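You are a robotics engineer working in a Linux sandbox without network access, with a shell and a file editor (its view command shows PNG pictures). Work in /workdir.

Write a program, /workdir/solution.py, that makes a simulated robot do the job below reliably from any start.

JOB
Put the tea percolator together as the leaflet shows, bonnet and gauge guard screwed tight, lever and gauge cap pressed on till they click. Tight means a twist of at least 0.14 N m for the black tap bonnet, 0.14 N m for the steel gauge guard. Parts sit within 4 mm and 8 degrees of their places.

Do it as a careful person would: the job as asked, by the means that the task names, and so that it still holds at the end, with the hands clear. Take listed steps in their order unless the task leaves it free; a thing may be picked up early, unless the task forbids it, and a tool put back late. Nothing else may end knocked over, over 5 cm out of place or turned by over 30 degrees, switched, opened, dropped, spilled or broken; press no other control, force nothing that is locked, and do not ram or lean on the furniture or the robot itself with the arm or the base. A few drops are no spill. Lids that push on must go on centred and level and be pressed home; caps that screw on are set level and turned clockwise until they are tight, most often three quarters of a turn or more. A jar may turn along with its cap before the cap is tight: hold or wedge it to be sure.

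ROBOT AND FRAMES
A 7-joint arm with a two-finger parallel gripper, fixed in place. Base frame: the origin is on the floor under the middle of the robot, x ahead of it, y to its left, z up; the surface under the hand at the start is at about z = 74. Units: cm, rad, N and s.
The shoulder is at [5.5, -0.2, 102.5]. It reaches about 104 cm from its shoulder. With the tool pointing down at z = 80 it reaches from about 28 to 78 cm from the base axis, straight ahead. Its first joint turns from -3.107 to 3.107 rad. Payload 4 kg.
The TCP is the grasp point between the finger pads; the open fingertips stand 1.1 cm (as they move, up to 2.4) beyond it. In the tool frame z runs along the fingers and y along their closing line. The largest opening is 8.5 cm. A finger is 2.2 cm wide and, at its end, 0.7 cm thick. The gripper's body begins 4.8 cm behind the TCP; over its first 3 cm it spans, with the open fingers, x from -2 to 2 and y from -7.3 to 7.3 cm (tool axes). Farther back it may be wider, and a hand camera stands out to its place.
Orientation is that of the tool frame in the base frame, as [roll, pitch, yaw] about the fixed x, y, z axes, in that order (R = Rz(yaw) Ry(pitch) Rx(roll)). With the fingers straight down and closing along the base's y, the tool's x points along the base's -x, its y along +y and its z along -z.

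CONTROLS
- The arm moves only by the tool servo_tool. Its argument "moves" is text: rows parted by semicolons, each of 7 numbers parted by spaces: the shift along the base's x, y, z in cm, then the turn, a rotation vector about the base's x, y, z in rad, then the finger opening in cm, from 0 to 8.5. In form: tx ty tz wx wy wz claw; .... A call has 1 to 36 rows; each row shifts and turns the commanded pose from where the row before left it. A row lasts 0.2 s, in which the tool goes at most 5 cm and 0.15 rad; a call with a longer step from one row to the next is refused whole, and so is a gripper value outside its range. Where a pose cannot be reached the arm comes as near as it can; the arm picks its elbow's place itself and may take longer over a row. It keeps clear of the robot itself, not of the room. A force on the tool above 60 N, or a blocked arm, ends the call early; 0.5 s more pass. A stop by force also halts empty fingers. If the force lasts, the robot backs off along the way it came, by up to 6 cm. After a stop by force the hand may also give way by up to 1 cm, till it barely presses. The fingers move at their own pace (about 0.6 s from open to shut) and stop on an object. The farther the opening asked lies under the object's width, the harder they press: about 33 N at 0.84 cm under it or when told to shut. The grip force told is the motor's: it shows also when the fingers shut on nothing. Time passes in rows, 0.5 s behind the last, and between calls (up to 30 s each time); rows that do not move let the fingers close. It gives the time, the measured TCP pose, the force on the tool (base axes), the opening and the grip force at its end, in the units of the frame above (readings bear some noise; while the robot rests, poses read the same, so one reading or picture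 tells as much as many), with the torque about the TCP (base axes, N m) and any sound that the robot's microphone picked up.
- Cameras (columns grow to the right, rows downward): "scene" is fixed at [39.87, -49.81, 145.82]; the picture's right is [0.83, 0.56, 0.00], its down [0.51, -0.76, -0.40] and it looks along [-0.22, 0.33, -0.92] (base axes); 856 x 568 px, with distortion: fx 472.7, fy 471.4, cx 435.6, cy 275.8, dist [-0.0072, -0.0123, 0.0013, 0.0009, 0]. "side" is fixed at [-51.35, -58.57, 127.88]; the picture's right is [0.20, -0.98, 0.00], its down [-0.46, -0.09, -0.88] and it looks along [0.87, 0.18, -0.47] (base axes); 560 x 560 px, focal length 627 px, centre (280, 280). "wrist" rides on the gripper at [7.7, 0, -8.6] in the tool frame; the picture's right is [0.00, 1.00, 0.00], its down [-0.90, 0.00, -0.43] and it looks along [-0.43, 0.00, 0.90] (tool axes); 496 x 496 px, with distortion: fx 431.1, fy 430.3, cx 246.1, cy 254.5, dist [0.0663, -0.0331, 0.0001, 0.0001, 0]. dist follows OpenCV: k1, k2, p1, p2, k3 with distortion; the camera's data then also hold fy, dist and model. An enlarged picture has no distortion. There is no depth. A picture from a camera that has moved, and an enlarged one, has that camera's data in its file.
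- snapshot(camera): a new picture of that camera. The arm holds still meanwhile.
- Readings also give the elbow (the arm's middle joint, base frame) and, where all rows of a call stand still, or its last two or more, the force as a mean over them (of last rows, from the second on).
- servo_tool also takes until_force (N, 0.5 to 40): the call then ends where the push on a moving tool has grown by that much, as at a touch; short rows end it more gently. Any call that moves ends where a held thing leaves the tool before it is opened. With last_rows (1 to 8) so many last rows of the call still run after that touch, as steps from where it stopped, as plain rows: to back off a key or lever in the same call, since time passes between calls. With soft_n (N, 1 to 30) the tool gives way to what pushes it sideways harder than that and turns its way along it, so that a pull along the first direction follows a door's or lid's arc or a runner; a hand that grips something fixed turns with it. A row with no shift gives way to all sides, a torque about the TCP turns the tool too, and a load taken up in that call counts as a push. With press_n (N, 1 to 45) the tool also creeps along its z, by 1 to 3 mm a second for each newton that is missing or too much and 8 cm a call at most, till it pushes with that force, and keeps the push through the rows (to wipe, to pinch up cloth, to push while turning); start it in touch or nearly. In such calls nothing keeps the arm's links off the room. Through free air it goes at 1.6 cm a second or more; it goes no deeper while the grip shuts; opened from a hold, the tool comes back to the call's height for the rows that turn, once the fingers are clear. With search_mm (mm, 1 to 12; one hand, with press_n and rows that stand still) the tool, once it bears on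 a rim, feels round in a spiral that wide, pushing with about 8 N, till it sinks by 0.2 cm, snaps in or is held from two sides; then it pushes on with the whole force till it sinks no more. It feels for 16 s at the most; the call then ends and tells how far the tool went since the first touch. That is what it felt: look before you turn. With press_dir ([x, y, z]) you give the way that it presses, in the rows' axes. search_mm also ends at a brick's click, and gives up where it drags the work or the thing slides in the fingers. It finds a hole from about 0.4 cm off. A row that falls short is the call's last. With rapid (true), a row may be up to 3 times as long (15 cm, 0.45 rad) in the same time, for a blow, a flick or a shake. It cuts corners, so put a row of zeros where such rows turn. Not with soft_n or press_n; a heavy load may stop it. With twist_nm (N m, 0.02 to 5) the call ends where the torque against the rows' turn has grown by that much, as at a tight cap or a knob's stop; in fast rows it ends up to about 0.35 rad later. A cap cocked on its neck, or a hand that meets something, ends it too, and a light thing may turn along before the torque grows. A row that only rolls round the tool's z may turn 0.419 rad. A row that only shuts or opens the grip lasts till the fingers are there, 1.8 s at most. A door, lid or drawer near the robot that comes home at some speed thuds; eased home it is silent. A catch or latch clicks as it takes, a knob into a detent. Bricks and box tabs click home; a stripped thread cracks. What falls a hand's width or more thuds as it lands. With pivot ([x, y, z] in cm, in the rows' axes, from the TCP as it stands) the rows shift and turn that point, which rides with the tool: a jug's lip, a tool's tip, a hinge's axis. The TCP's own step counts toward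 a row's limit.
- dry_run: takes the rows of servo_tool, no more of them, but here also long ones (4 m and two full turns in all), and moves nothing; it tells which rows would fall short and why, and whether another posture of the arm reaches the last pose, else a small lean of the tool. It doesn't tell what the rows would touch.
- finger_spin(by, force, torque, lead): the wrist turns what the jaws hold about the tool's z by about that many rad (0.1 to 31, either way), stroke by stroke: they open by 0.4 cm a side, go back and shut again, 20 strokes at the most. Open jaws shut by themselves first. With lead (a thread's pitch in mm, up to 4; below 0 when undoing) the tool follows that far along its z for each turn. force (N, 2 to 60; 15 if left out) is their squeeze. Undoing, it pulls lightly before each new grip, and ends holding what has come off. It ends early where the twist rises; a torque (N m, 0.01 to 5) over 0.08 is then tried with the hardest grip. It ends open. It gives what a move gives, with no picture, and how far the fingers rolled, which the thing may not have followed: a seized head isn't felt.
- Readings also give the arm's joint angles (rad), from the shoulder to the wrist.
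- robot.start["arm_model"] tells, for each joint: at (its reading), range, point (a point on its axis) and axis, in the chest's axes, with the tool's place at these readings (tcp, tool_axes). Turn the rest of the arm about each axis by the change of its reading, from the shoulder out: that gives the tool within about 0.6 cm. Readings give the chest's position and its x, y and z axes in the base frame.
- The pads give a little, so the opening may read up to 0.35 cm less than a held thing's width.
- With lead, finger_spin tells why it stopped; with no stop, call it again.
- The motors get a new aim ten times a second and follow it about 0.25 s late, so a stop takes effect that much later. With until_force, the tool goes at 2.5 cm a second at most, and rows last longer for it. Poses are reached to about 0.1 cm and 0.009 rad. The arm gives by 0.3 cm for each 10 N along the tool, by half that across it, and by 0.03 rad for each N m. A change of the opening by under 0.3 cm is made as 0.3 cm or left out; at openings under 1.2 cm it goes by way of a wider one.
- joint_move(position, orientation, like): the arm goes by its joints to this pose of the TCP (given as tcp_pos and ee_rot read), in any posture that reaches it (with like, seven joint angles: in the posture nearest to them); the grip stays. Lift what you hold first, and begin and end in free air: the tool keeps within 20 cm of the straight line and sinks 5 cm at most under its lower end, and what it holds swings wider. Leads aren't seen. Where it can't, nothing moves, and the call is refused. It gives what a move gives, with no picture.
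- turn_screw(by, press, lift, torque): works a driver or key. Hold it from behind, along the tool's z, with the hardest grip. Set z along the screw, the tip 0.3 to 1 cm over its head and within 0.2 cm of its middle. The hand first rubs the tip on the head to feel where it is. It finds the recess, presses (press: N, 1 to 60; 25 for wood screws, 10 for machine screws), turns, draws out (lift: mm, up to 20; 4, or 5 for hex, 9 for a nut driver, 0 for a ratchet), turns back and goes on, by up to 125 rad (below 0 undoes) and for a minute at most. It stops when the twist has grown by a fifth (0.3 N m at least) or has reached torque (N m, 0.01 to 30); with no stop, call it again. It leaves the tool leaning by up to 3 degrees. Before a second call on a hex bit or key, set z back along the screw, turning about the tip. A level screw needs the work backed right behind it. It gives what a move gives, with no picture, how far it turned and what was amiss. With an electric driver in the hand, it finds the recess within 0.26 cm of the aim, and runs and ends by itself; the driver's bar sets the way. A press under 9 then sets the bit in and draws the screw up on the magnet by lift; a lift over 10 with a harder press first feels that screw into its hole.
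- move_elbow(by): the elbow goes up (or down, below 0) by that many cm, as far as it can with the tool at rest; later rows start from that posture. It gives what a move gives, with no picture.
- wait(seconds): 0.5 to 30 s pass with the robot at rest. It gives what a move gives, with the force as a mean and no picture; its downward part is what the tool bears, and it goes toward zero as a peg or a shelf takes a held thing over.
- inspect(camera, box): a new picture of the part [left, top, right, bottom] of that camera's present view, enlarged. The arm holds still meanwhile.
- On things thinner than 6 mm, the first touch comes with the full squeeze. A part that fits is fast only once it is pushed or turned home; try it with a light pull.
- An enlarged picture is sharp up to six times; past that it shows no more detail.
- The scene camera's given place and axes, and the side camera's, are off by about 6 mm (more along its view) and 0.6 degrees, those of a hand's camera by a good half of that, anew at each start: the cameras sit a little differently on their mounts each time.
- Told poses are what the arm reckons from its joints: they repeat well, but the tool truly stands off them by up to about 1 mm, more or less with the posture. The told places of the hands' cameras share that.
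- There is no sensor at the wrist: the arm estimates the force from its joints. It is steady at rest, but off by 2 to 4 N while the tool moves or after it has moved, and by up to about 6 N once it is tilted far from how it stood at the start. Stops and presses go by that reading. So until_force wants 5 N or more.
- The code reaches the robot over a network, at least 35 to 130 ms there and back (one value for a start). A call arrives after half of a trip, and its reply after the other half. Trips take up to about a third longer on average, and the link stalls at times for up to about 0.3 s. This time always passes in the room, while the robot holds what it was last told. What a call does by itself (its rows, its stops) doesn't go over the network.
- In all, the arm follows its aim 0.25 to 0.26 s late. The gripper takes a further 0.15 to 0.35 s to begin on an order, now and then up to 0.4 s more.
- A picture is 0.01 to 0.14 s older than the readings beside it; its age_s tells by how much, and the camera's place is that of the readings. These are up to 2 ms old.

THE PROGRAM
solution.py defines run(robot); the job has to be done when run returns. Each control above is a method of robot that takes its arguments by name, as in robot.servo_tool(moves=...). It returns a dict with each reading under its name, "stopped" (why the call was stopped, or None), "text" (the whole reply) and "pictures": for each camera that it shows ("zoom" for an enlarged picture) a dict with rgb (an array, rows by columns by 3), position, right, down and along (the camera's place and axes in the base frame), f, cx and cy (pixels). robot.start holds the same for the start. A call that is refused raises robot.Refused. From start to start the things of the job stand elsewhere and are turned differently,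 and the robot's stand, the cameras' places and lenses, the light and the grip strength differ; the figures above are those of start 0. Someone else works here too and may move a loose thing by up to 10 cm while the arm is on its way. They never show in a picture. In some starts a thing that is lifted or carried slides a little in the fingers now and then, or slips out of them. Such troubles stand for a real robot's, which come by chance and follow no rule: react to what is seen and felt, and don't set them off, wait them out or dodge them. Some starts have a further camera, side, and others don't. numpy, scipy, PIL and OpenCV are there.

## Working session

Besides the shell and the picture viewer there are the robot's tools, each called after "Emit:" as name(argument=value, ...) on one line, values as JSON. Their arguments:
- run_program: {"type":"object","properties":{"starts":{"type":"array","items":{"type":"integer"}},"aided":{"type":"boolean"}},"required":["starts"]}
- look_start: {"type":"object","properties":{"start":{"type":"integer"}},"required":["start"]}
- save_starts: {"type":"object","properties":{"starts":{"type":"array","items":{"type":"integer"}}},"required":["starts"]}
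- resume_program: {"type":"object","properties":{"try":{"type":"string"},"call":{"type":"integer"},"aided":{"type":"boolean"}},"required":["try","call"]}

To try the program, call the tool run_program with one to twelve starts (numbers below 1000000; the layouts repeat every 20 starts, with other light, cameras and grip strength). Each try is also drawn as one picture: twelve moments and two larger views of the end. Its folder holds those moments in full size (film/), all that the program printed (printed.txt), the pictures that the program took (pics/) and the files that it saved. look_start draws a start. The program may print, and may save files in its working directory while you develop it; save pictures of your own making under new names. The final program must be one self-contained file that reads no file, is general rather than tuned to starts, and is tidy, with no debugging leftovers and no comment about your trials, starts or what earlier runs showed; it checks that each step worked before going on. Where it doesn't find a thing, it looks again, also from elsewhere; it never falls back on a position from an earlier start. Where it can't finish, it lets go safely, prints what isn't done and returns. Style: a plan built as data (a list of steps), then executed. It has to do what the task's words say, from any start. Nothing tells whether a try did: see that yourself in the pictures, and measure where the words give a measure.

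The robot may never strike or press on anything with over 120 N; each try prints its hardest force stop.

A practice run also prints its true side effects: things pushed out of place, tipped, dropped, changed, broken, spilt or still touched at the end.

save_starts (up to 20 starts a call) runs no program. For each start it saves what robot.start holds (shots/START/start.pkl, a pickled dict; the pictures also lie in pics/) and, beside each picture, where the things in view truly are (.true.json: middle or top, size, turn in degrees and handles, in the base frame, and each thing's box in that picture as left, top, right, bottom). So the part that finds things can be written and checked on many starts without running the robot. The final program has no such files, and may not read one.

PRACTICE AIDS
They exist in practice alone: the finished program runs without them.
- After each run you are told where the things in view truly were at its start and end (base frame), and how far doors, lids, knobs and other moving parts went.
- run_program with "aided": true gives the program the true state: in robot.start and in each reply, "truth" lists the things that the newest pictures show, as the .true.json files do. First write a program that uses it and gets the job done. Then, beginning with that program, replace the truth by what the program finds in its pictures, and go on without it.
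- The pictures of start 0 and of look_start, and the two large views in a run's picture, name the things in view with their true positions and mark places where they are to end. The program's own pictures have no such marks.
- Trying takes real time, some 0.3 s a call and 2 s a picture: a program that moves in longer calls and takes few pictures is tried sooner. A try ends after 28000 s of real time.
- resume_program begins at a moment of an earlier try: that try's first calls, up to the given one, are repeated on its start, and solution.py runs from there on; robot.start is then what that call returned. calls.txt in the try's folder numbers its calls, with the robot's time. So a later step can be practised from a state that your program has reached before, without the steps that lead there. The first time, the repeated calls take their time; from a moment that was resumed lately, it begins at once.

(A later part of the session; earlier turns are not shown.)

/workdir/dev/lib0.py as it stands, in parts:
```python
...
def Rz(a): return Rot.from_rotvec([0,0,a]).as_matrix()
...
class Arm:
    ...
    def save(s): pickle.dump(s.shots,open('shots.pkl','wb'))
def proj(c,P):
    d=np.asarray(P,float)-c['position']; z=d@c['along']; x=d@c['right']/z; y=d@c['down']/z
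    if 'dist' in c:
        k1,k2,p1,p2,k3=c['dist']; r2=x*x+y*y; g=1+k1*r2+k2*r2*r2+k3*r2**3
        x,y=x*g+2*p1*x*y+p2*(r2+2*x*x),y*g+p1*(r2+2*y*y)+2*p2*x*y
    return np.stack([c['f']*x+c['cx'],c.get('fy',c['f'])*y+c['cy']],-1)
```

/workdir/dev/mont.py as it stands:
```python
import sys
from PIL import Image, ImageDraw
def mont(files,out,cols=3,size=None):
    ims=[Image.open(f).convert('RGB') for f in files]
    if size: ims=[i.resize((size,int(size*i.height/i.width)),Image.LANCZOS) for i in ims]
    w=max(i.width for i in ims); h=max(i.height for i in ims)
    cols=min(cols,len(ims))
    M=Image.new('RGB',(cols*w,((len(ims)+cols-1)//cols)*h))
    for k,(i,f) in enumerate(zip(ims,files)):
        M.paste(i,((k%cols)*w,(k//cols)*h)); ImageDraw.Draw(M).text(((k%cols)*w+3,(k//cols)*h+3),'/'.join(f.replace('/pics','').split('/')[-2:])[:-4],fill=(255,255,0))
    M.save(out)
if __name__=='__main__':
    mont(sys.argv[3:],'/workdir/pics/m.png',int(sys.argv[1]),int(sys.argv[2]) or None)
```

Emit:
run_program(starts=[1,3,17], aided=true)

```text
start 1: the program ran to its end; ended at 64 s after 81 calls; force stops 0; side effects: none; picture: runs/005_start1/film.png
truly, at the start (base frame, cm): tea percolator middle [39.5, 9.0, 85.2], turned -90.0 degrees; white valve cup middle [54.5, -9.0, 75.9], turned -90.0 degrees; brass plunger middle [29.5, -10.0, 77.2], turned -90.0 degrees; orange gauge seal middle [54.2, -29.3, 75.2], turned -90.0 degrees; clear gauge tube middle [29.5, -16.0, 78.7], turned -90.0 degrees; steel riser stem middle [29.8, -27.0, 80.8], turned -90.0 degrees; steel tea basket middle [52.5, 44.0, 76.4], turned -90.0 degrees; steel basket cover middle [52.5, 30.0, 75.7], turned -90.0 degrees; percolator lid middle [35.0, 37.0, 76.8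], turned -90.0 degrees; grey drip pan middle [44.0, -13.5, 75.4], turned -90.0 degrees; black tap bonnet middle [54.0, -16.5, 75.8], turned -90.0 degrees; red tap lever middle [54.2, -23.0, 77.5], turned -90.0 degrees; steel gauge guard middle [37.5, -22.5, 78.9], turned -90.0 degrees; blue gauge cap middle [37.5, -29.2, 75.9], turned -90.0 degrees; teal parts tray middle [42.0, 37.0, 74.7], turned -90.0 degrees
truly, at the end (base frame, cm): tea percolator middle [39.5, 9.0, 85.2], turned -90.0 degrees; white valve cup middle [54.5, -9.0, 75.9], turned -90.0 degrees; brass plunger middle [29.5, -10.0, 77.2], turned -90.0 degrees; orange gauge seal middle [54.2, -29.3, 75.2], turned -90.0 degrees; clear gauge tube middle [29.5, -16.0, 78.7], turned -90.0 degrees; steel riser stem middle [29.8, -27.0, 80.8], turned -90.0 degrees; steel tea basket middle [52.5, 44.0, 76.4], turned -90.0 degrees; steel basket cover middle [52.5, 30.0, 75.7], turned -90.0 degrees; percolator lid middle [35.0, 37.0, 76.8], turned -90.0 degrees; grey drip pan middle [44.0, -13.5, 75.4], turned -90.0 degrees; black tap bonnet middle [54.0, -16.5, 75.8], turned -90.0 degrees; red tap lever middle [54.2, -23.0, 77.5], turned -90.0 degrees; steel gauge guard middle [37.5, -22.5, 78.9], turned -90.0 degrees; blue gauge cap middle [37.5, -29.2, 75.9], turned -90.0 degrees; teal parts tray middle [42.0, -19.0, 75.1], turned -90.0 degrees
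  ] F [1.4, 1.8, 0.1] w 8.49 0.1 q [-0.461, 0.054, -0.012, 2.293, -0.463, 1.044, -0.836] t 29.5
go [29.03  9.53 90.85] err [ 0.08 -0.01  0.  ] [-0.    -0.005 -0.004] F [1.3, -0.6, 2.1] w 8.49 0.0 q [-0.002, 0.091, -0.415, 2.292, 0.056, 0.763, -2.901] t 32.4
go [26.06  7.04 98.98] err [-0.06 -0.08 -0.  ] [ 0.003 -0.009 -0.002] F [-0.5, 1.1, 0.4] w 8.49 0.1 q [-0.075, -0.175, -0.332, 2.196, -0.065, 1.103, -2.669] t 33.7
go [ 28.4    3.8  103.49] err [ 0.05 -0.02 -0.  ] [ 0.003 -0.006  0.005] F [1.2, 0.9, -0.3] w 8.49 0.0 q [0.051, -0.175, -0.087, 2.051, -0.017, 1.26, -1.698] t 35.9
go [ 25.32   9.   106.96] err [-0.08 -0.02  0.03] [0.002 0.003 0.003] F [1.6, 1.8, -0.8] w 8.49 0.0 q [0.538, -0.517, -0.171, 2.206, 0.209, 1.117, -0.761] t 39.0
go [ 28.4   14.2  103.49] err [-0.05 -0.08 -0.02] [ 0.    -0.002  0.001] F [0.8, -0.3, 1.2] w 8.49 0.1 q [1.072, -0.106, 0.463, 1.988, 0.051, 1.246, 0.944] t 42.0
go [28.4   8.18 90.85] err [ 0.01 -0.12 -0.01] [-0.002  0.002 -0.002] F [0.1, 2.3, 1.2] w 8.49 0.0 q [0.915, 0.042, 0.604, 2.342, -0.033, 0.768, 1.279] t 43.7
go [28.4  15.36 94.47] err [-0.02 -0.1  -0.04] [-0.002 -0.003  0.003] F [0.6, 0.3, 2.0] w 8.49 0.1 q [1.319, 0.309, 0.529, 1.997, 0.164, 1.194, 0.702] t 45.3
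go [28.4   5.83 95.95] err [-0.03 -0.03 -0.06] [ 0.006 -0.001  0.007] F [0.2, 1.0, -0.1] w 8.49 0.0 q [1.323, -0.351, 1.375, 2.32, -0.122, 0.915, 1.691] t 47.5
go [29.03  8.47 90.85] err [-0.03  0.01 -0.03] [-0.002 -0.003  0.006] F [1.1, 0.2, 3.1] w 8.49 0.1 q [2.206, -0.178, 1.772, 2.34, 0.255, 0.78, 1.834] t 49.6
go [26.06 10.96 98.98] err [-0.01 -0.09 -0.05] [-0.    -0.006  0.002] F [0.4, 2.2, 0.7] w 8.49 0.0 q [1.67, -0.29, 0.929, 2.194, 0.26, 1.133, 1.573] t 51.5
go [ 28.4   9.  110. ] err [-0.05 -0.07 -0.01] [-0.004 -0.004 -0.002] F [0.3, 0.8, 1.9] w 8.49 0.0 q [1.374, -0.286, 0.721, 1.857, 0.192, 1.503, 0.881] t 53.7
go [ 46.4    5.96 108.96] err [-0.06 -0.02 -0.01] [0.004 0.005 0.006] F [1.0, 2.4, 2.0] w 8.49 0.0 q [2.072, -0.513, 1.792, 1.552, 0.07, 1.37, 1.342] t 55.6
go [ 46.4   10.69 109.07] err [-0.04 -0.09 -0.02] [0.002 0.003 0.001] F [1.5, 0.0, 0.3] w 8.49 0.0 q [2.311, -0.431, 1.866, 1.517, 0.171, 1.389, 1.154] t 56.9
go [ 48.09   9.   109.07] err [-0.01 -0.08  0.03] [-0.002  0.002 -0.003] F [0.6, 1.2, 1.1] w 8.49 0.1 q [2.51, -0.136, 2.19, 1.662, 0.208, 1.159, -0.367] t 60.0
go [ 46.4    7.31 109.07] err [-0.07 -0.04  0.02] [ 0.006  0.    -0.001] F [1.7, 1.4, 0.5] w 8.49 0.0 q [2.836, -0.379, 2.231, 1.429, 0.51, 1.625, -2.176] t 63.3

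start 3: the program ran to its end; ended at 55 s after 81 calls; force stops 0; side effects: none; picture: runs/005_start3/film.png
truly, at the start (base frame, cm): tea percolator middle [30.7, -39.2, 85.2], turned -135.0 degrees; white valve cup middle [28.7, -62.6, 75.9], turned -135.0 degrees; brass plunger middle [10.3, -45.6, 77.2], turned -135.0 degrees; orange gauge seal middle [14.1, -76.7, 75.2], turned -135.0 degrees; clear gauge tube middle [6.0, -49.8, 78.7], turned -135.0 degrees; steel riser stem middle [-1.5, -57.8, 80.8], turned -135.0 degrees; steel tea basket middle [67.5, -23.5, 76.4], turned -124.0 degrees; steel basket cover middle [54.0, -36.2, 75.7], turned 25.0 degrees; percolator lid middle [47.4, -16.2, 76.8], turned -135.0 degrees; grey drip pan middle [18.1, -58.3, 75.4], turned -135.0 degrees; black tap bonnet middle [23.0, -67.5, 75.8], turned -135.0 degrees; red tap lever middle [18.6, -72.3, 77.5], turned -135.0 degrees; steel gauge guard middle [7.1, -60.1, 78.9], turned -135.0 degrees; blue gauge cap middle [2.4, -64.8, 75.9], turned -135.0 degrees; teal parts tray middle [12.8, -60.8, 75.1], turned -135.0 degrees; teal parts tray middle [52.3, -21.2, 74.7], turned -135.0 degrees
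truly, at the end (base frame, cm): tea percolator middle [30.7, -39.2, 85.2], turned -135.0 degrees; white valve cup middle [28.7, -62.6, 75.9], turned -135.0 degrees; brass plunger middle [10.3, -45.6, 77.2], turned -135.0 degrees; orange gauge seal middle [14.1, -76.7, 75.2], turned -135.0 degrees; clear gauge tube middle [6.0, -49.8, 78.7], turned -135.0 degrees; steel riser stem middle [-1.5, -57.8, 80.8], turned -135.0 degrees; steel tea basket middle [67.5, -23.5, 76.4], turned -124.0 degrees; steel basket cover middle [54.0, -36.2, 75.7], turned 25.0 degrees; percolator lid middle [47.4, -16.2, 76.8], turned -135.0 degrees; grey drip pan middle [18.1, -58.3, 75.4], turned -135.0 degrees; black tap bonnet middle [23.0, -67.5, 75.8], turned -135.0 degrees; red tap lever middle [18.6, -72.3, 77.5], turned -135.0 degrees; steel gauge guard middle [7.1, -60.1, 78.9], turned -135.0 degrees; blue gauge cap middle [2.4, -64.8, 75.9], turned -135.0 degrees; teal parts tray middle [12.8, -60.8, 75.1], turned -135.0 degrees
 8.52 0.1 q [-1.637, 0.48, -0.185, 1.689, -0.272, 1.267, -0.775] t 24.0
go [ 23.67 -31.42  90.85] err [ 0.02 -0.04  0.02] [-0.006 -0.002  0.002] F [1.0, -0.8, 1.2] w 8.52 0.1 q [-0.845, 0.3, 0.272, 2.004, -0.106, 0.845, -2.051] t 26.1
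go [ 19.81 -31.09  98.98] err [-0.02  0.06  0.01] [-0.006 -0.005  0.006] F [1.1, -1.3, 0.1] w 8.52 0.2 q [-0.874, 0.133, 0.323, 1.915, -0.049, 1.094, -2.007] t 27.4
go [ 19.17 -35.03 103.49] err [ 0.01  0.04 -0.08] [-0.003 -0.005  0.003] F [1.5, -0.6, -0.4] w 8.52 0.1 q [-0.99, 0.173, 0.272, 1.712, -0.052, 1.26, -1.08] t 29.4
go [ 20.68 -29.18 106.96] err [0.08 0.03 0.  ] [-0.002 -0.     0.003] F [1.5, -2.4, -0.4] w 8.52 0.0 q [-0.852, -0.26, 0.335, 2.084, -0.106, 0.901, 0.461] t 32.5
go [ 26.53 -27.67 103.49] err [ 0.12  0.08 -0.03] [0.001 0.004 0.006] F [-0.8, -0.6, 0.0] w 8.52 0.1 q [-0.576, 0.108, 0.396, 1.789, -0.042, 1.255, 1.775] t 35.5
go [ 22.27 -31.93  90.85] err [0.09 0.14 0.02] [0.004 0.004 0.004] F [0.4, 0.1, 0.3] w 8.52 0.0 q [-0.763, 0.309, 0.424, 2.011, -0.164, 0.86, 2.065] t 36.9
go [ 27.35 -26.86  94.47] err [ 0.1   0.12 -0.02] [-0.    -0.002 -0.003] F [0.7, -2.4, -0.1] w 8.52 0.1 q [0.051, 0.319, 0.73, 2.023, 0.272, 0.953, 1.276] t 38.4
go [ 20.61 -33.59  95.95] err [ 0.18  0.15 -0.05] [0.001 0.001 0.   ] F [0.1, 0.0, 1.2] w 8.52 0.1 q [-1.15, 0.422, 0.412, 1.751, -0.483, 1.358, 2.531] t 40.5
go [ 22.92 -32.17  90.85] err [ 0.18  0.13 -0.03] [ 0.002 -0.001  0.005] F [-0.2, -2.5, 0.0] w 8.52 0.0 q [-0.89, 0.309, 0.25, 1.991, -0.103, 0.853, 2.861] t 42.6
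go [ 22.59 -28.31  98.98] err [ 0.13  0.14 -0.02] [-0.002  0.001  0.002] F [0.1, -1.2, -1.0] w 8.52 0.0 q [-0.82, 0.11, 0.243, 1.939, -0.026, 1.096, 2.733] t 43.8
go [ 22.85 -31.35 110.  ] err [0.16 0.16 0.02] [-0.001 -0.001  0.002] F [1.4, -0.9, -0.4] w 8.52 0.1 q [-0.784, 0.096, 0.328, 1.587, -0.031, 1.463, 1.901] t 45.9
go [ 33.43 -46.23 108.96] err [0.18 0.12 0.07] [-0.002  0.009  0.008] F [-0.3, -0.5, 0.4] w 8.52 0.0 q [-1.134, 0.702, 0.297, 0.801, -0.565, 1.883, 2.063] t 47.4
go [ 36.77 -42.88 109.07] err [ 0.17  0.14 -0.  ] [0.001 0.004 0.003] F [-1.1, -0.8, 0.5] w 8.52 0.0 q [-0.92, 0.593, 0.367, 0.949, -0.44, 1.738, 1.977] t 48.5
go [ 36.77 -45.27 109.07] err [ 0.14  0.12 -0.06] [ 0.002 -0.007  0.005] F [0.7, -0.8, 0.0] w 8.52 0.1 q [-0.545, 0.428, 0.752, 1.3, -0.421, 1.292, 0.504] t 51.5
go [ 34.38 -45.27 109.07] err [ 0.14  0.06 -0.05] [-0.001 -0.004  0.001] F [1.5, -0.4, 0.1] w 8.52 0.1 q [-0.328, 0.684, 1.183, 1.087, -0.41, 1.585, -1.033] t 54.6

start 17: the program ran to its end; ended at 63 s after 81 calls; force stops 0; side effects: none; picture: runs/005_start17/film.png
truly, at the start (base frame, cm): tea percolator middle [39.5, -6.0, 85.2], turned -90.0 degrees; white valve cup middle [54.5, -24.0, 75.9], turned -90.0 degrees; brass plunger middle [29.5, -25.0, 77.2], turned -90.0 degrees; orange gauge seal middle [54.2, -44.3, 75.2], turned -90.0 degrees; clear gauge tube middle [29.5, -31.0, 78.7], turned -90.0 degrees; steel riser stem middle [29.8, -42.0, 80.8], turned -90.0 degrees; steel tea basket middle [50.1, 33.5, 76.4], turned -45.0 degrees; steel basket cover middle [53.9, 18.2, 75.7], turned -84.0 degrees; percolator lid middle [35.7, 23.1, 76.8], turned -84.0 degrees; grey drip pan middle [44.0, -28.5, 75.4], turned -90.0 degrees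; black tap bonnet middle [54.0, -31.5, 75.8], turned -90.0 degrees; red tap lever middle [54.2, -38.0, 77.5], turned -90.0 degrees; steel gauge guard middle [37.5, -37.5, 78.9], turned -90.0 degrees; blue gauge cap middle [37.5, -44.2, 75.9], turned -90.0 degrees; teal parts tray middle [42.7, 23.9, 74.7], turned -84.0 degrees
truly, at the end (base frame, cm): tea percolator middle [39.5, -6.0, 85.2], turned -90.0 degrees; white valve cup middle [54.5, -24.0, 75.9], turned -90.0 degrees; brass plunger middle [29.5, -25.0, 77.2], turned -90.0 degrees; orange gauge seal middle [54.2, -44.3, 75.2], turned -90.0 degrees; clear gauge tube middle [29.5, -31.0, 78.7], turned -90.0 degrees; steel riser stem middle [29.8, -42.0, 80.8], turned -90.0 degrees; steel tea basket middle [50.1, 33.5, 76.4], turned -45.0 degrees; steel basket cover middle [53.9, 18.2, 75.7], turned -84.0 degrees; percolator lid middle [35.7, 23.1, 76.8], turned -84.0 degrees; grey drip pan middle [44.0, -28.5, 75.4], turned -90.0 degrees; black tap bonnet middle [54.0, -31.5, 75.8], turned -90.0 degrees; red tap lever middle [54.2, -38.0, 77.5], turned -90.0 degrees; steel gauge guard middle [37.5, -37.5, 78.9], turned -90.0 degrees; blue gauge cap middle [37.5, -44.2, 75.9], turned -90.0 degrees; teal parts tray middle [42.0, -34.0, 75.1], turned -90.0 degrees
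-3.06, -0.752, -1.566, 2.018, -0.702, 1.677, 0.227] t 28.4
go [29.03 -5.47 90.85] err [-0.01 -0.01 -0.02] [-0.001  0.002  0.003] F [-0.5, -1.7, -0.8] w 8.51 0.1 q [-2.47, -1.18, -0.96, 2.311, -0.869, 1.703, -0.628] t 30.6
go [26.06 -7.96 98.98] err [0.03 0.   0.03] [ 0.001 -0.002  0.006] F [1.5, -2.0, 0.5] w 8.51 0.2 q [-2.491, -0.991, -0.81, 2.173, -0.663, 1.738, -0.599] t 32.0
go [ 28.4  -11.2  103.49] err [-0.02  0.01 -0.01] [0.005 0.001 0.007] F [1.2, -0.4, 0.3] w 8.51 0.0 q [-2.367, -0.705, -0.997, 1.981, -0.576, 1.595, -0.077] t 34.1
go [ 25.32  -6.   106.96] err [-0.09 -0.04 -0.06] [-0.001  0.003  0.001] F [-0.2, -0.6, 0.4] w 8.51 0.0 q [-1.534, -0.616, -0.239, 2.227, -0.564, 1.429, 1.388] t 37.8
go [ 28.4   -0.8  103.49] err [-0.01 -0.06 -0.02] [ 0.    -0.     0.005] F [0.2, -1.2, -0.1] w 8.51 0.0 q [-1.353, -0.354, -0.902, 2.035, -0.283, 1.34, 2.122] t 40.9
go [28.4  -6.82 90.85] err [ 0.   -0.04 -0.02] [0.001 0.002 0.003] F [1.0, -0.4, 1.1] w 8.51 0.2 q [-1.367, 0.159, -1.157, 2.313, 0.206, 0.778, 1.641] t 42.8
go [28.4   0.36 94.47] err [ 0.01 -0.04  0.02] [ 0.002 -0.001  0.003] F [0.5, -0.8, -1.7] w 8.51 0.1 q [-0.414, 0.204, -1.073, 2.232, 0.565, 1.169, 0.579] t 44.8
go [28.4  -9.17 95.95] err [ 0.02 -0.14 -0.07] [ 0.002 -0.004  0.   ] F [0.1, -0.1, -0.6] w 8.51 0.1 q [-1.213, 0.211, -0.492, 2.072, -0.248, 1.185, 2.416] t 47.7
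go [29.03 -6.53 90.85] err [-0.05  0.02 -0.06] [ 0.    -0.     0.004] F [1.0, -2.2, 0.5] w 8.51 0.0 q [-0.939, 0.093, -0.696, 2.309, 0.086, 0.764, 2.63] t 49.9
go [26.06 -4.04 98.98] err [ 0.01 -0.02 -0.03] [-0.    -0.003 -0.   ] F [0.7, -0.3, -0.8] w 8.51 0.0 q [-1.009, -0.225, -0.625, 2.201, -0.145, 1.127, 2.901] t 51.4
go [ 28.4  -6.  110. ] err [ 0.01 -0.05  0.04] [ 0.002  0.002 -0.005] F [0.0, -2.1, -1.0] w 8.51 0.1 q [-1.23, -0.258, -0.688, 1.836, -0.164, 1.51, 2.135] t 53.6
go [ 46.4   -9.04 108.96] err [-0.05 -0.06 -0.06] [-0.001 -0.001 -0.   ] F [-0.7, -0.7, 1.0] w 8.51 0.1 q [-1.012, 0.485, -0.84, 1.34, -0.07, 1.56, 1.791] t 55.4
go [ 46.4   -4.31 109.07] err [-0.08 -0.1   0.02] [ 0.    -0.005  0.002] F [0.6, -2.2, 0.9] w 8.51 0.1 q [-0.869, 0.367, -0.833, 1.421, 0.007, 1.482, 1.642] t 56.6
go [ 48.09  -6.   109.07] err [-0.06 -0.03 -0.01] [0.003 0.004 0.005] F [-0.3, -2.2, -0.9] w 8.51 0.0 q [-0.679, 0.119, -0.562, 1.642, 0.03, 1.143, 0.124] t 59.8
go [ 46.4   -7.69 109.07] err [ 0.   -0.01 -0.03] [ 0.004  0.002 -0.001] F [1.8, -0.6, 0.9] w 8.51 0.0 q [-0.325, 0.253, -0.431, 1.48, 0.363, 1.464, -1.712] t 63.0
```

```bash
cd /workdir; F=($(ls runs/005_start1/pics/*.png | grep -v 000_)); python3 dev/mont.py 3 0 ${F[@]:1:2} ${F[@]:4:2} ${F[7]} ${F[9]}
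```

```text
(no output)
```

View /workdir/pics/m.png

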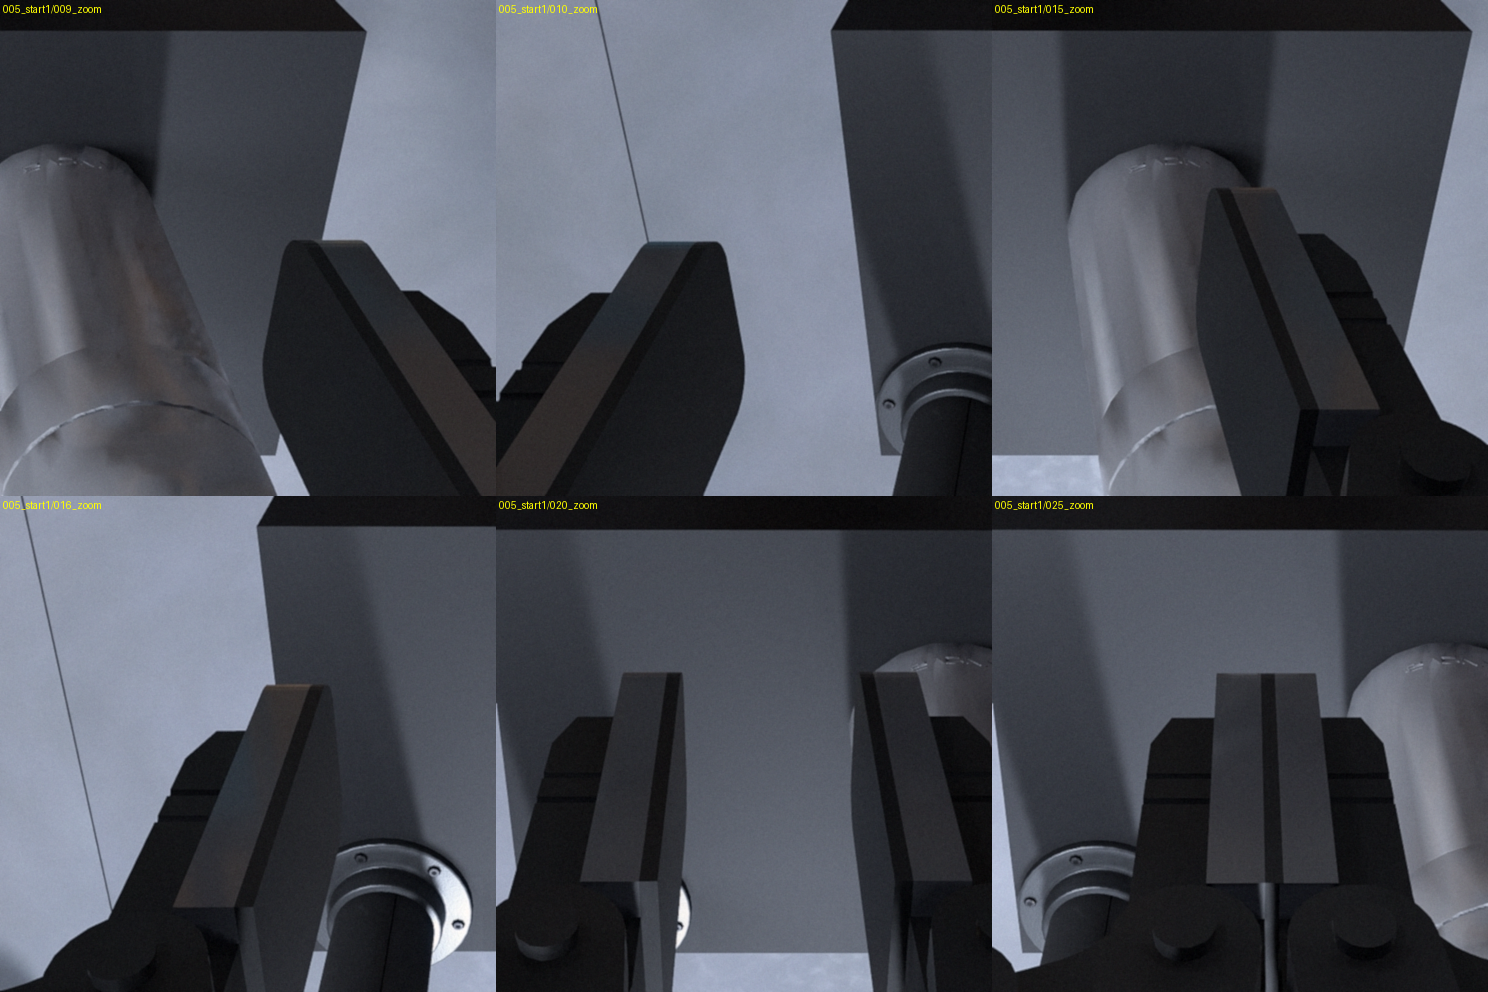

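```bash
cd /workdir; cat > dev/fit0.py <<'E'
import numpy as np, cv2, pickle, sys
from scipy.optimize import least_squares
from scipy.ndimage import map_coordinates
sys.path.insert(0,'/workdir/dev')
from lib0 import *
def corrected(s,m):
    # m: shift (tool axes) and turn (tool axes)
    c=dict(s); R=s['R']; Q=R@Rot.from_rotvec(m[3:6]).as_matrix()@R.T
    c['position']=s['position']+R@m[:3]
    for k in ('right','down','along'): c[k]=Q@(s[k]/np.linalg.norm(s[k]))
    return c
def back(c,uv,z):
    uv=np.asarray(uv,float)
    if 'dist' in c:
        K=np.array([[c['f'],0,c['cx']],[0,c['fy'],c['cy']],[0,0,1]]); xy=cv2.undistortPoints(uv.reshape(-1,1,2),K,np.array(c['dist'])).reshape(uv.shape)
    else: xy=(uv-[c['cx'],c['cy']])/c['f']
    d=xy[...,:1]*c['right']+xy[...,1:]*c['down']+c['along']
    return c['position']+d*((z-c['position'][2])/d[...,2:])
def rect(c,centre,half,res):
    g=np.arange(-half,half+res/2,res); X,Y=np.meshgrid(g,g)
    uv=proj(c,np.stack([X+centre[0],Y+centre[1],X*0+centre[2]],-1)).astype(np.float32)
    return cv2.remap(c['rgb'],uv[...,0],uv[...,1],cv2.INTER_LINEAR,borderMode=cv2.BORDER_REPLICATE),g
def circ(C,r,n=90):
    t=np.linspace(0,2*np.pi,n,endpoint=False); return np.array(C)+r*np.stack([np.cos(t),np.sin(t),0*t],-1)
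def ringfind(c,C,radii,half=1.0,res=0.02):
    im,g=rect(c,C,half+max(radii)+0.2,res); im=cv2.GaussianBlur(im.astype(np.float32),(0,0),1.0)
    gx=cv2.Sobel(im,cv2.CV_32F,1,0)/8; gy=cv2.Sobel(im,cv2.CV_32F,0,1)/8
    a=(gx*gx-gy*gy).sum(2); b=(2*gx*gy).sum(2); m=np.hypot(a,b); k=1/(m+9); a*=k;b*=k
    n=int((max(radii)+0.1)/res); y,x=np.mgrid[-n:n+1,-n:n+1]*res; r=np.hypot(x,y); t=np.arctan2(y,x)
    w=sum(np.exp(-.5*((r-q)/res)**2)/q for q in radii); w/=w.sum()
    S=cv2.filter2D(a,-1,(w*np.cos(2*t)).astype(np.float32))+cv2.filter2D(b,-1,(w*np.sin(2*t)).astype(np.float32))
    i,j=np.unravel_index(S.argmax(),S.shape); return np.array([C[0]+g[j],C[1]+g[i],C[2]]),S.max()
def polar(c,C,rs,n=180):
    P=np.stack([circ(C,r,n) for r in rs],1); uv=proj(c,P).astype(np.float32)
    return cv2.remap(c['rgb'].astype(np.float32),uv[...,0],uv[...,1],cv2.INTER_CUBIC,borderMode=cv2.BORDER_REPLICATE)
E
cat > dev/t1.py <<'E'
from fit0 import *
S=pickle.load(open('/workdir/runs/005_start1/shots.pkl','rb'))
out=[]
for tag,C,radii in (('tap',[28.4,9,85],(1.05,1.45)),('gauge',[34.4,9,85],(.68,.93))):
  row=[]
  for s in S:
    if s['tag']==tag:
        C1,sc=ringfind(s,C,radii); rs=np.arange(0.4,1.8,0.005); p=polar(s,C1,rs); g=np.median(np.linalg.norm(np.gradient(p,axis=1),axis=2),0)
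        from scipy.signal import find_peaks
        pk=find_peaks(g,prominence=0.5)[0]
        print(tag,np.round(C1,2),round(sc,2),np.round(rs[pk],3),np.round(g[pk],1))
        row.append(p)
  out.append(np.vstack([np.hstack(row[i:i+7]) for i in (0,7)]))
cv2.imwrite('/workdir/pics/m.png',np.vstack(out)[...,::-1])
E
cd dev; python3 t1.py
```

```text
tap [28.53  9.31 85.  ] 0.45 [1.045 1.215 1.46 ] [1.5 1.8 2.5]
tap [28.19  9.93 85.  ] 0.53 [0.505 0.88  1.045 1.41  1.425] [1.6 2.4 2.2 4.9 4. ]
tap [28.77  9.81 85.  ] 0.49 [0.64  0.88  1.085 1.445 1.51 ] [1.9 1.7 1.9 2.6 3.5]
tap [28.81  9.87 85.  ] 0.49 [0.675 1.035 1.45 ] [2.2 2.1 3. ]
tap [28.59  9.29 85.  ] 0.47 [0.94  1.12  1.155 1.44 ] [2.2 3.4 3.  1.8]
tap [30.95  8.35 85.  ] 0.34 [0.665 1.065] [1.8 2.9]
tap [28.77  9.67 85.  ] 0.39 [0.73  1.04  1.17  1.495] [1.9 2.6 2.1 2.4]
tap [28.85  9.43 85.  ] 0.41 [0.925 1.28  1.395] [3.  2.1 2.5]
tap [28.83  9.89 85.  ] 0.49 [0.505 0.675 1.045 1.425] [1.6 1.8 2.2 2.7]
tap [28.51  9.33 85.  ] 0.47 [1.035 1.215 1.455] [1.6 1.7 2. ]
tap [28.43  8.61 85.  ] 0.44 [0.615 1.015 1.425 1.455 1.47 ] [2.1 2.9 2.2 2.1 2.3]
tap [29.03  8.65 85.  ] 0.39 [0.41  0.44  0.6   0.75  1.02  1.495 1.57 ] [2.8 2.7 2.6 2.4 3.  2.7 2.1]
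tap [31.01  9.81 85.  ] 0.46 [0.835 1.14  1.42 ] [1.5 2.2 1.8]
tap [28.75  9.41 85.  ] 0.44 [0.87  1.035 1.355 1.445] [1.8 1.9 2.1 2.1]
tap [28.99  8.73 85.  ] 0.39 [0.52  0.785 0.97  1.06  1.465 1.495] [2.1 3.  2.3 2.9 2.2 2.2]
tap [29.03  8.69 85.  ] 0.39 [0.48  0.72  0.8   0.96  1.075 1.41 ] [1.9 2.1 2.2 2.3 2.7 1.9]
gauge [34.75  9.19 85.  ] 0.52 [0.715 0.915 1.18  1.315] [3.8 2.3 2.  2. ]
gauge [35.03  9.45 85.  ] 0.37 [0.705 0.78  0.85  0.94  1.125 1.23 ] [6.4 2.7 2.  2.2 2.5 2.5]
gauge [34.93  9.49 85.  ] 0.43 [0.695 1.11  1.18 ] [7.8 2.4 3.2]
gauge [34.85  9.13 85.  ] 0.5 [0.62  0.68  0.745 0.92  1.05  1.18  1.24 ] [2.1 5.8 3.8 2.1 2.5 4.6 2.9]
gauge [35.21 10.21 85.  ] 0.4 [0.455 0.625 0.655 0.68  0.715 0.805 0.9   1.26 ] [2.6 3.6 3.8 3.6 3.3 2.  2.5 2.6]
gauge [35.51  9.39 85.  ] 0.3 [0.505 0.71  0.95  1.205] [2.3 3.7 2.5 2.5]
gauge [35.23  9.47 85.  ] 0.37 [0.68  0.725 0.775 0.93  1.105 1.17 ] [5.  3.6 2.8 2.4 4.7 2.7]
gauge [34.95  9.49 85.  ] 0.5 [0.645 0.68  0.7   0.72  0.735 0.795 0.925 1.07  1.185] [4.  7.6 5.7 5.4 3.6 2.4 1.9 2.  2.8]
gauge [34.97  8.83 85.  ] 0.31 [0.695 0.74  1.09  1.175] [5.5 4.4 3.4 3.1]
gauge [35.23  8.81 85.  ] 0.36 [0.68  0.695 0.72  0.87  0.97  1.095 1.22 ] [5.5 5.9 4.1 2.  2.  2.8 2.3]
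gauge [34.59  9.57 85.  ] 0.38 [0.7   0.955 1.215] [2.6 2.7 2. ]
gauge [35.01  9.21 85.  ] 0.45 [0.63  0.65  0.67  0.685 0.735 0.775 0.93  1.065 1.15  1.185 1.22 ] [3.6 3.2 5.8 5.9 3.3 3.4 2.2 2.4 3.5 3.6 3. ]
gauge [35.29  9.15 85.  ] 0.37 [0.715 0.915 1.02  1.085 1.43 ] [5.3 3.7 2.7 2.1 1.8]
gauge [35.27  8.99 85.  ] 0.48 [0.6   0.695 0.71  0.92  1.095 1.165] [2.2 4.6 3.4 2.8 5.5 3.5][ WARN:0@1.380] global loadsave.cpp:1063 imwrite_ Unsupported depth image for selected encoder is fallbacked to CV_8U.
```

View /workdir/pics/m.png

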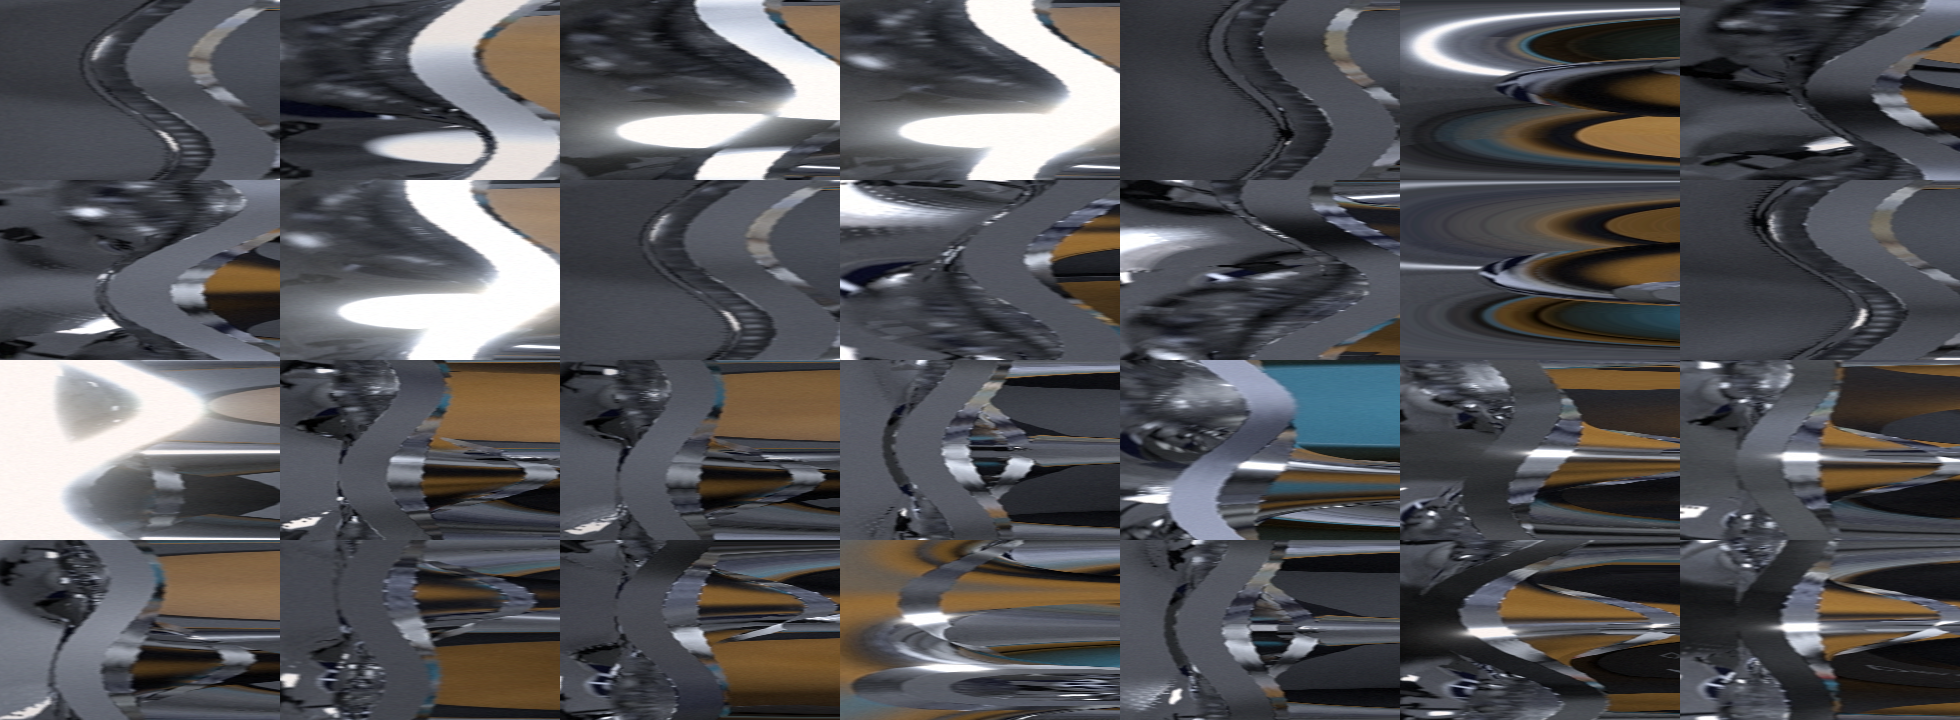

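```bash
cd /workdir; cat >> dev/fit0.py <<'E'
def bandfind(c,C,ri,ro,half=1.0,res=0.02,scales=(1,)):
    im,g=rect(c,C,half+ro+0.2,res); im=cv2.GaussianBlur(im.astype(np.float32),(0,0),0.8)
    gx=cv2.Sobel(im,cv2.CV_32F,1,0)/8; gy=cv2.Sobel(im,cv2.CV_32F,0,1)/8
    a=(gx*gx-gy*gy).sum(2); b=(2*gx*gy).sum(2); m=np.hypot(a,b); k=1/(m+16); a*=k;b*=k; m*=k
    best=(-9,)
    for sc in scales:
        n=int((ro*sc+0.1)/res); y,x=np.mgrid[-n:n+1,-n:n+1]*res; r=np.hypot(x,y)/sc; t=np.arctan2(y,x)
        w=sum(np.exp(-.5*((r-q)/res)**2)/q for q in (ri,ro)); w/=w.sum()
        v=((r>ri+2.5*res)&(r<ro-2.5*res))*1.; v/=v.sum()
        S=cv2.filter2D(a,-1,(w*np.cos(2*t)).astype(np.float32))+cv2.filter2D(b,-1,(w*np.sin(2*t)).astype(np.float32))-cv2.filter2D(m,-1,v.astype(np.float32))
        S=S[n:-n,n:-n]; i,j=np.unravel_index(S.argmax(),S.shape)
        if S.max()>best[0]: best=(S.max(),np.array([C[0]+g[j+n],C[1]+g[i+n],C[2]]),sc)
    return best
def edgepts(c,C,r,reach=0.06,n=120):
    rs=r+np.arange(-reach,reach+.001,0.005); p=polar(c,C,rs,n); g=np.linalg.norm(np.gradient(cv2.GaussianBlur(p,(0,0),1.0,sigmaY=0.1),axis=1),axis=2)
    k=g.argmax(1); ok=(k>0)&(k<len(rs)-1)&(g.max(1)>1.0); t=np.linspace(0,2*np.pi,n,endpoint=False)
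    P=np.array(C)+rs[k][:,None]*np.stack([np.cos(t),np.sin(t),0*t],-1)
    return proj(c,P[ok])
E
cat > dev/t1.py <<'E'
from fit0 import *
for st in (1,3,17):
  S=pickle.load(open(f'/workdir/runs/005_start{st}/shots.pkl','rb'))
  c0,yaw={1:([39.5,9],0),3:([30.7,-39.2],-np.pi/4),17:([39.5,-6],0)}[st]
  U=lambda x,y,z:np.array([*c0,0])+Rz(yaw)@[x,y,z]
  obs=[]
  for ti,(tag,C,radii) in enumerate((('tap',U(-10.8,0,84.3),(1.2,1.6)),('gauge',U(-4.5,0,84.3),(.76,1.03)))):
    for s in S:
      if s['tag']==tag:
        sc,C1,k=bandfind(s,C,*radii,scales=np.arange(.92,1.09,.02))
        print(tag,np.round(C1,2),round(sc,2),round(k,2),end=' | ')
        if sc>0.3: obs.append((ti,s,[edgepts(s,C1,r*k) for r in radii]))
  print()
  def res(x,split=False):
    o=[]
    for ti,s,pts in obs:
        c=corrected(s,x[:6]); C=x[6+5*ti:9+5*ti]
        for j in range(2):
            P=back(c,pts[j],C[2]); o.append(np.hypot(*(P-C)[:,:2].T)-x[9+5*ti+j])
    return o if split else np.concatenate(o)
  x0=np.r_[np.zeros(6),U(-10.8,0,84.3),1.2,1.6,U(-4.5,0,84.3),.76,1.03]
  r=least_squares(res,x0,loss='soft_l1',f_scale=0.03); r=least_squares(res,r.x,loss='cauchy',f_scale=0.02)
  x=r.x; print(st,'mount',np.round(x[:3],3),np.round(np.degrees(x[3:6]),2),'tap',np.round(Rz(-yaw)@(x[6:9]-U(0,0,0)),3),np.round(x[9:11],3),'gauge',np.round(Rz(-yaw)@(x[11:14]-U(0,0,0)),3),np.round(x[14:],3),np.median(abs(r.fun)))
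  print(np.round([np.median(abs(o)) for o in res(x,True)],3))
  np.save(f'/workdir/dev/mount{st}.npy',x)
E
cd dev; python3 t1.py
```

```text
tap [28.66  9.14 84.3 ] 0.44 1.06 | tap [28.08 10.04 84.3 ] 0.47 1.04 | tap [28.52  9.98 84.3 ] 0.04 1.08 | tap [28.52 10.08 84.3 ] 0.2 1.02 | tap [28.6   9.08 84.3 ] 0.39 1.06 | tap [27.72  8.3  84.3 ] -0.15 1.08 | tap [29.34  9.92 84.3 ] 0.22 1.08 | tap [29.38  9.92 84.3 ] 0.33 1.04 | tap [28.6  10.08 84.3 ] 0.36 1.02 | tap [28.62  9.14 84.3 ] 0.44 1.06 | tap [28.66  8.2  84.3 ] 0.32 1.08 | tap [28.76  8.14 84.3 ] 0.27 1.08 | tap [27.82 10.   84.3 ] -0.11 1.06 | tap [28.76  9.18 84.3 ] 0.37 1.08 | tap [29.5   8.58 84.3 ] 0.24 1.08 | tap [29.5   8.58 84.3 ] 0.31 1.04 | gauge [34.71  9.83 84.3 ] 0.61 1.06 | gauge [35.43  9.93 84.3 ] 0.24 1.08 | gauge [35.21  9.97 84.3 ] 0.43 1.08 | gauge [35.21  9.13 84.3 ] 0.35 1.06 | gauge [34.67  7.85 84.3 ] -0.21 0.96 | gauge [36.03  9.79 84.3 ] -0.17 1.08 | gauge [35.83  9.77 84.3 ] 0.2 1.06 | gauge [35.13  9.99 84.3 ] 0.45 1.06 | gauge [35.17  8.37 84.3 ] 0.27 1.04 | gauge [35.67  8.37 84.3 ] 0.25 1.08 | gauge [34.93  8.75 84.3 ] -0.21 0.98 | gauge [35.35  9.21 84.3 ] 0.34 1.04 | gauge [36.13  8.83 84.3 ] -0.16 0.98 | gauge [35.89  8.71 84.3 ] 0.15 1.06 | 
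1 mount [-0.032 -0.188 -0.115] [-0.12  0.09 -0.4 ] tap [-10.867   0.164  86.422] [1.189 1.551] gauge [-4.713  0.192 86.036] [0.761 1.01 ] 0.025069549730449725
[0.007 0.047 0.009 0.039 0.028 0.061 0.027 0.041 0.053 0.039 0.018 0.045
 0.015 0.045 0.032 0.025 0.025 0.031 0.028 0.033 0.019 0.017 0.029 0.012
 0.016 0.008 0.031 0.009]
tap [ 22.76 -31.74  84.3 ] 0.42 1.08 | tap [ 22.98 -30.56  84.3 ] 0.48 1.06 | tap [ 23.58 -30.48  84.3 ] 0.02 1.02 | tap [ 23.54 -30.74  84.3 ] 0.46 1.08 | tap [ 22.92 -31.5   84.3 ] 0.34 1.08 | tap [ 22.02 -32.22  84.3 ] -0.16 0.92 | tap [ 24.02 -31.52  84.3 ] -0.05 1.08 | tap [ 24.06 -31.58  84.3 ] 0.33 1.06 | tap [ 23.54 -30.78  84.3 ] 0.57 1.06 | tap [ 22.76 -31.76  84.3 ] 0.41 1.08 | tap [ 22.34 -32.58  84.3 ] 0.25 1.04 | tap [ 22.26 -32.54  84.3 ] 0.0 1.08 | tap [ 23.74 -31.    84.3 ] -0.15 0.92 | tap [ 23.02 -31.84  84.3 ] 0.31 1.08 | tap [ 23.18 -32.6   84.3 ] -0.06 1.02 | tap [ 23.26 -32.58  84.3 ] 0.1 1.06 | gauge [ 27.61 -35.47  84.3 ] 0.64 1.06 | gauge [ 28.55 -35.87  84.3 ] -0.02 1.08 | gauge [ 28.23 -35.73  84.3 ] 0.41 1.08 | gauge [ 27.67 -36.25  84.3 ] 0.34 1.08 | gauge [ 27.51 -35.75  84.3 ] -0.21 1.0 | gauge [ 26.47 -36.97  84.3 ] -0.25 1.06 | gauge [ 28.55 -36.29  84.3 ] 0.06 1.08 | gauge [ 28.07 -35.61  84.3 ] 0.44 1.06 | gauge [ 27.19 -37.09  84.3 ] 0.08 1.04 | gauge [ 28.71 -34.83  84.3 ] -0.16 0.92 | gauge [ 28.45 -35.11  84.3 ] -0.14 0.92 | gauge [ 27.75 -36.69  84.3 ] 0.35 1.08 | gauge [ 28.47 -34.93  84.3 ] -0.2 0.98 | gauge [ 28.09 -37.17  84.3 ] -0.15 0.96 | 
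3 mount [-0.18  -0.109  0.689] [-0.5  -0.16  1.41] tap [-10.835  -0.144  86.229] [1.182 1.513] gauge [-4.754 -0.34  85.857] [0.752 0.999] 0.01851120385108862
[0.012 0.081 0.018 0.014 0.02  0.031 0.013 0.022 0.05  0.015 0.016 0.009
 0.01  0.081 0.013 0.022 0.024 0.01  0.02  0.014 0.039 0.022 0.018 0.01
 0.026 0.009]
tap [28.74 -6.26 84.3 ] 0.44 1.08 | tap [28.08 -5.42 84.3 ] 0.48 1.04 | tap [28.28 -5.04 84.3 ] 0.07 1.02 | tap [28.48 -5.22 84.3 ] 0.56 1.08 | tap [28.62 -6.26 84.3 ] 0.39 1.08 | tap [27.72 -7.04 84.3 ] -0.2 1.04 | tap [29.3  -5.34 84.3 ] 0.0 1.08 | tap [29.32 -5.4  84.3 ] 0.37 1.06 | tap [28.58 -5.2  84.3 ] 0.41 1.06 | tap [28.8  -6.18 84.3 ] 0.43 1.08 | tap [28.74 -7.   84.3 ] 0.32 1.04 | tap [28.68 -6.98 84.3 ] 0.02 1.08 | tap [27.88 -5.1  84.3 ] -0.15 1.04 | tap [28.74 -5.94 84.3 ] 0.32 1.08 | tap [29.36 -6.58 84.3 ] 0.07 1.08 | tap [29.4 -6.6 84.3] 0.32 1.06 | gauge [34.77 -5.59 84.3 ] 0.63 1.08 | gauge [35.57 -5.37 84.3 ] -0.01 1.08 | gauge [35.29 -5.39 84.3 ] 0.46 1.08 | gauge [35.31 -6.19 84.3 ] 0.37 1.08 | gauge [34.87 -5.81 84.3 ] -0.21 0.98 | gauge [36.13 -5.33 84.3 ] -0.2 0.94 | gauge [35.87 -5.51 84.3 ] 0.21 1.08 | gauge [35.19 -5.39 84.3 ] 0.45 1.06 | gauge [35.33 -6.75 84.3 ] 0.31 1.06 | gauge [35.79 -6.77 84.3 ] 0.06 1.08 | gauge [34.99 -6.31 84.3 ] -0.21 0.98 | gauge [35.49 -5.97 84.3 ] 0.37 1.08 | gauge [36.13 -6.59 84.3 ] -0.13 0.94 | gauge [35.91 -6.43 84.3 ] 0.23 1.06 | 
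17 mount [-0.163 -0.157  0.024] [-0.9   0.01  1.58] tap [-10.865  -0.116  86.407] [1.185 1.551] gauge [-4.665 -0.3   85.998] [0.77 1.02] 0.02759306885649626
[0.035 0.056 0.019 0.027 0.018 0.036 0.05  0.06  0.068 0.054 0.044 0.018
 0.028 0.061 0.012 0.015 0.011 0.029 0.017 0.02  0.052 0.043 0.03  0.028
 0.046 0.035 0.018 0.017 0.017 0.013 0.02  0.01 ]
```

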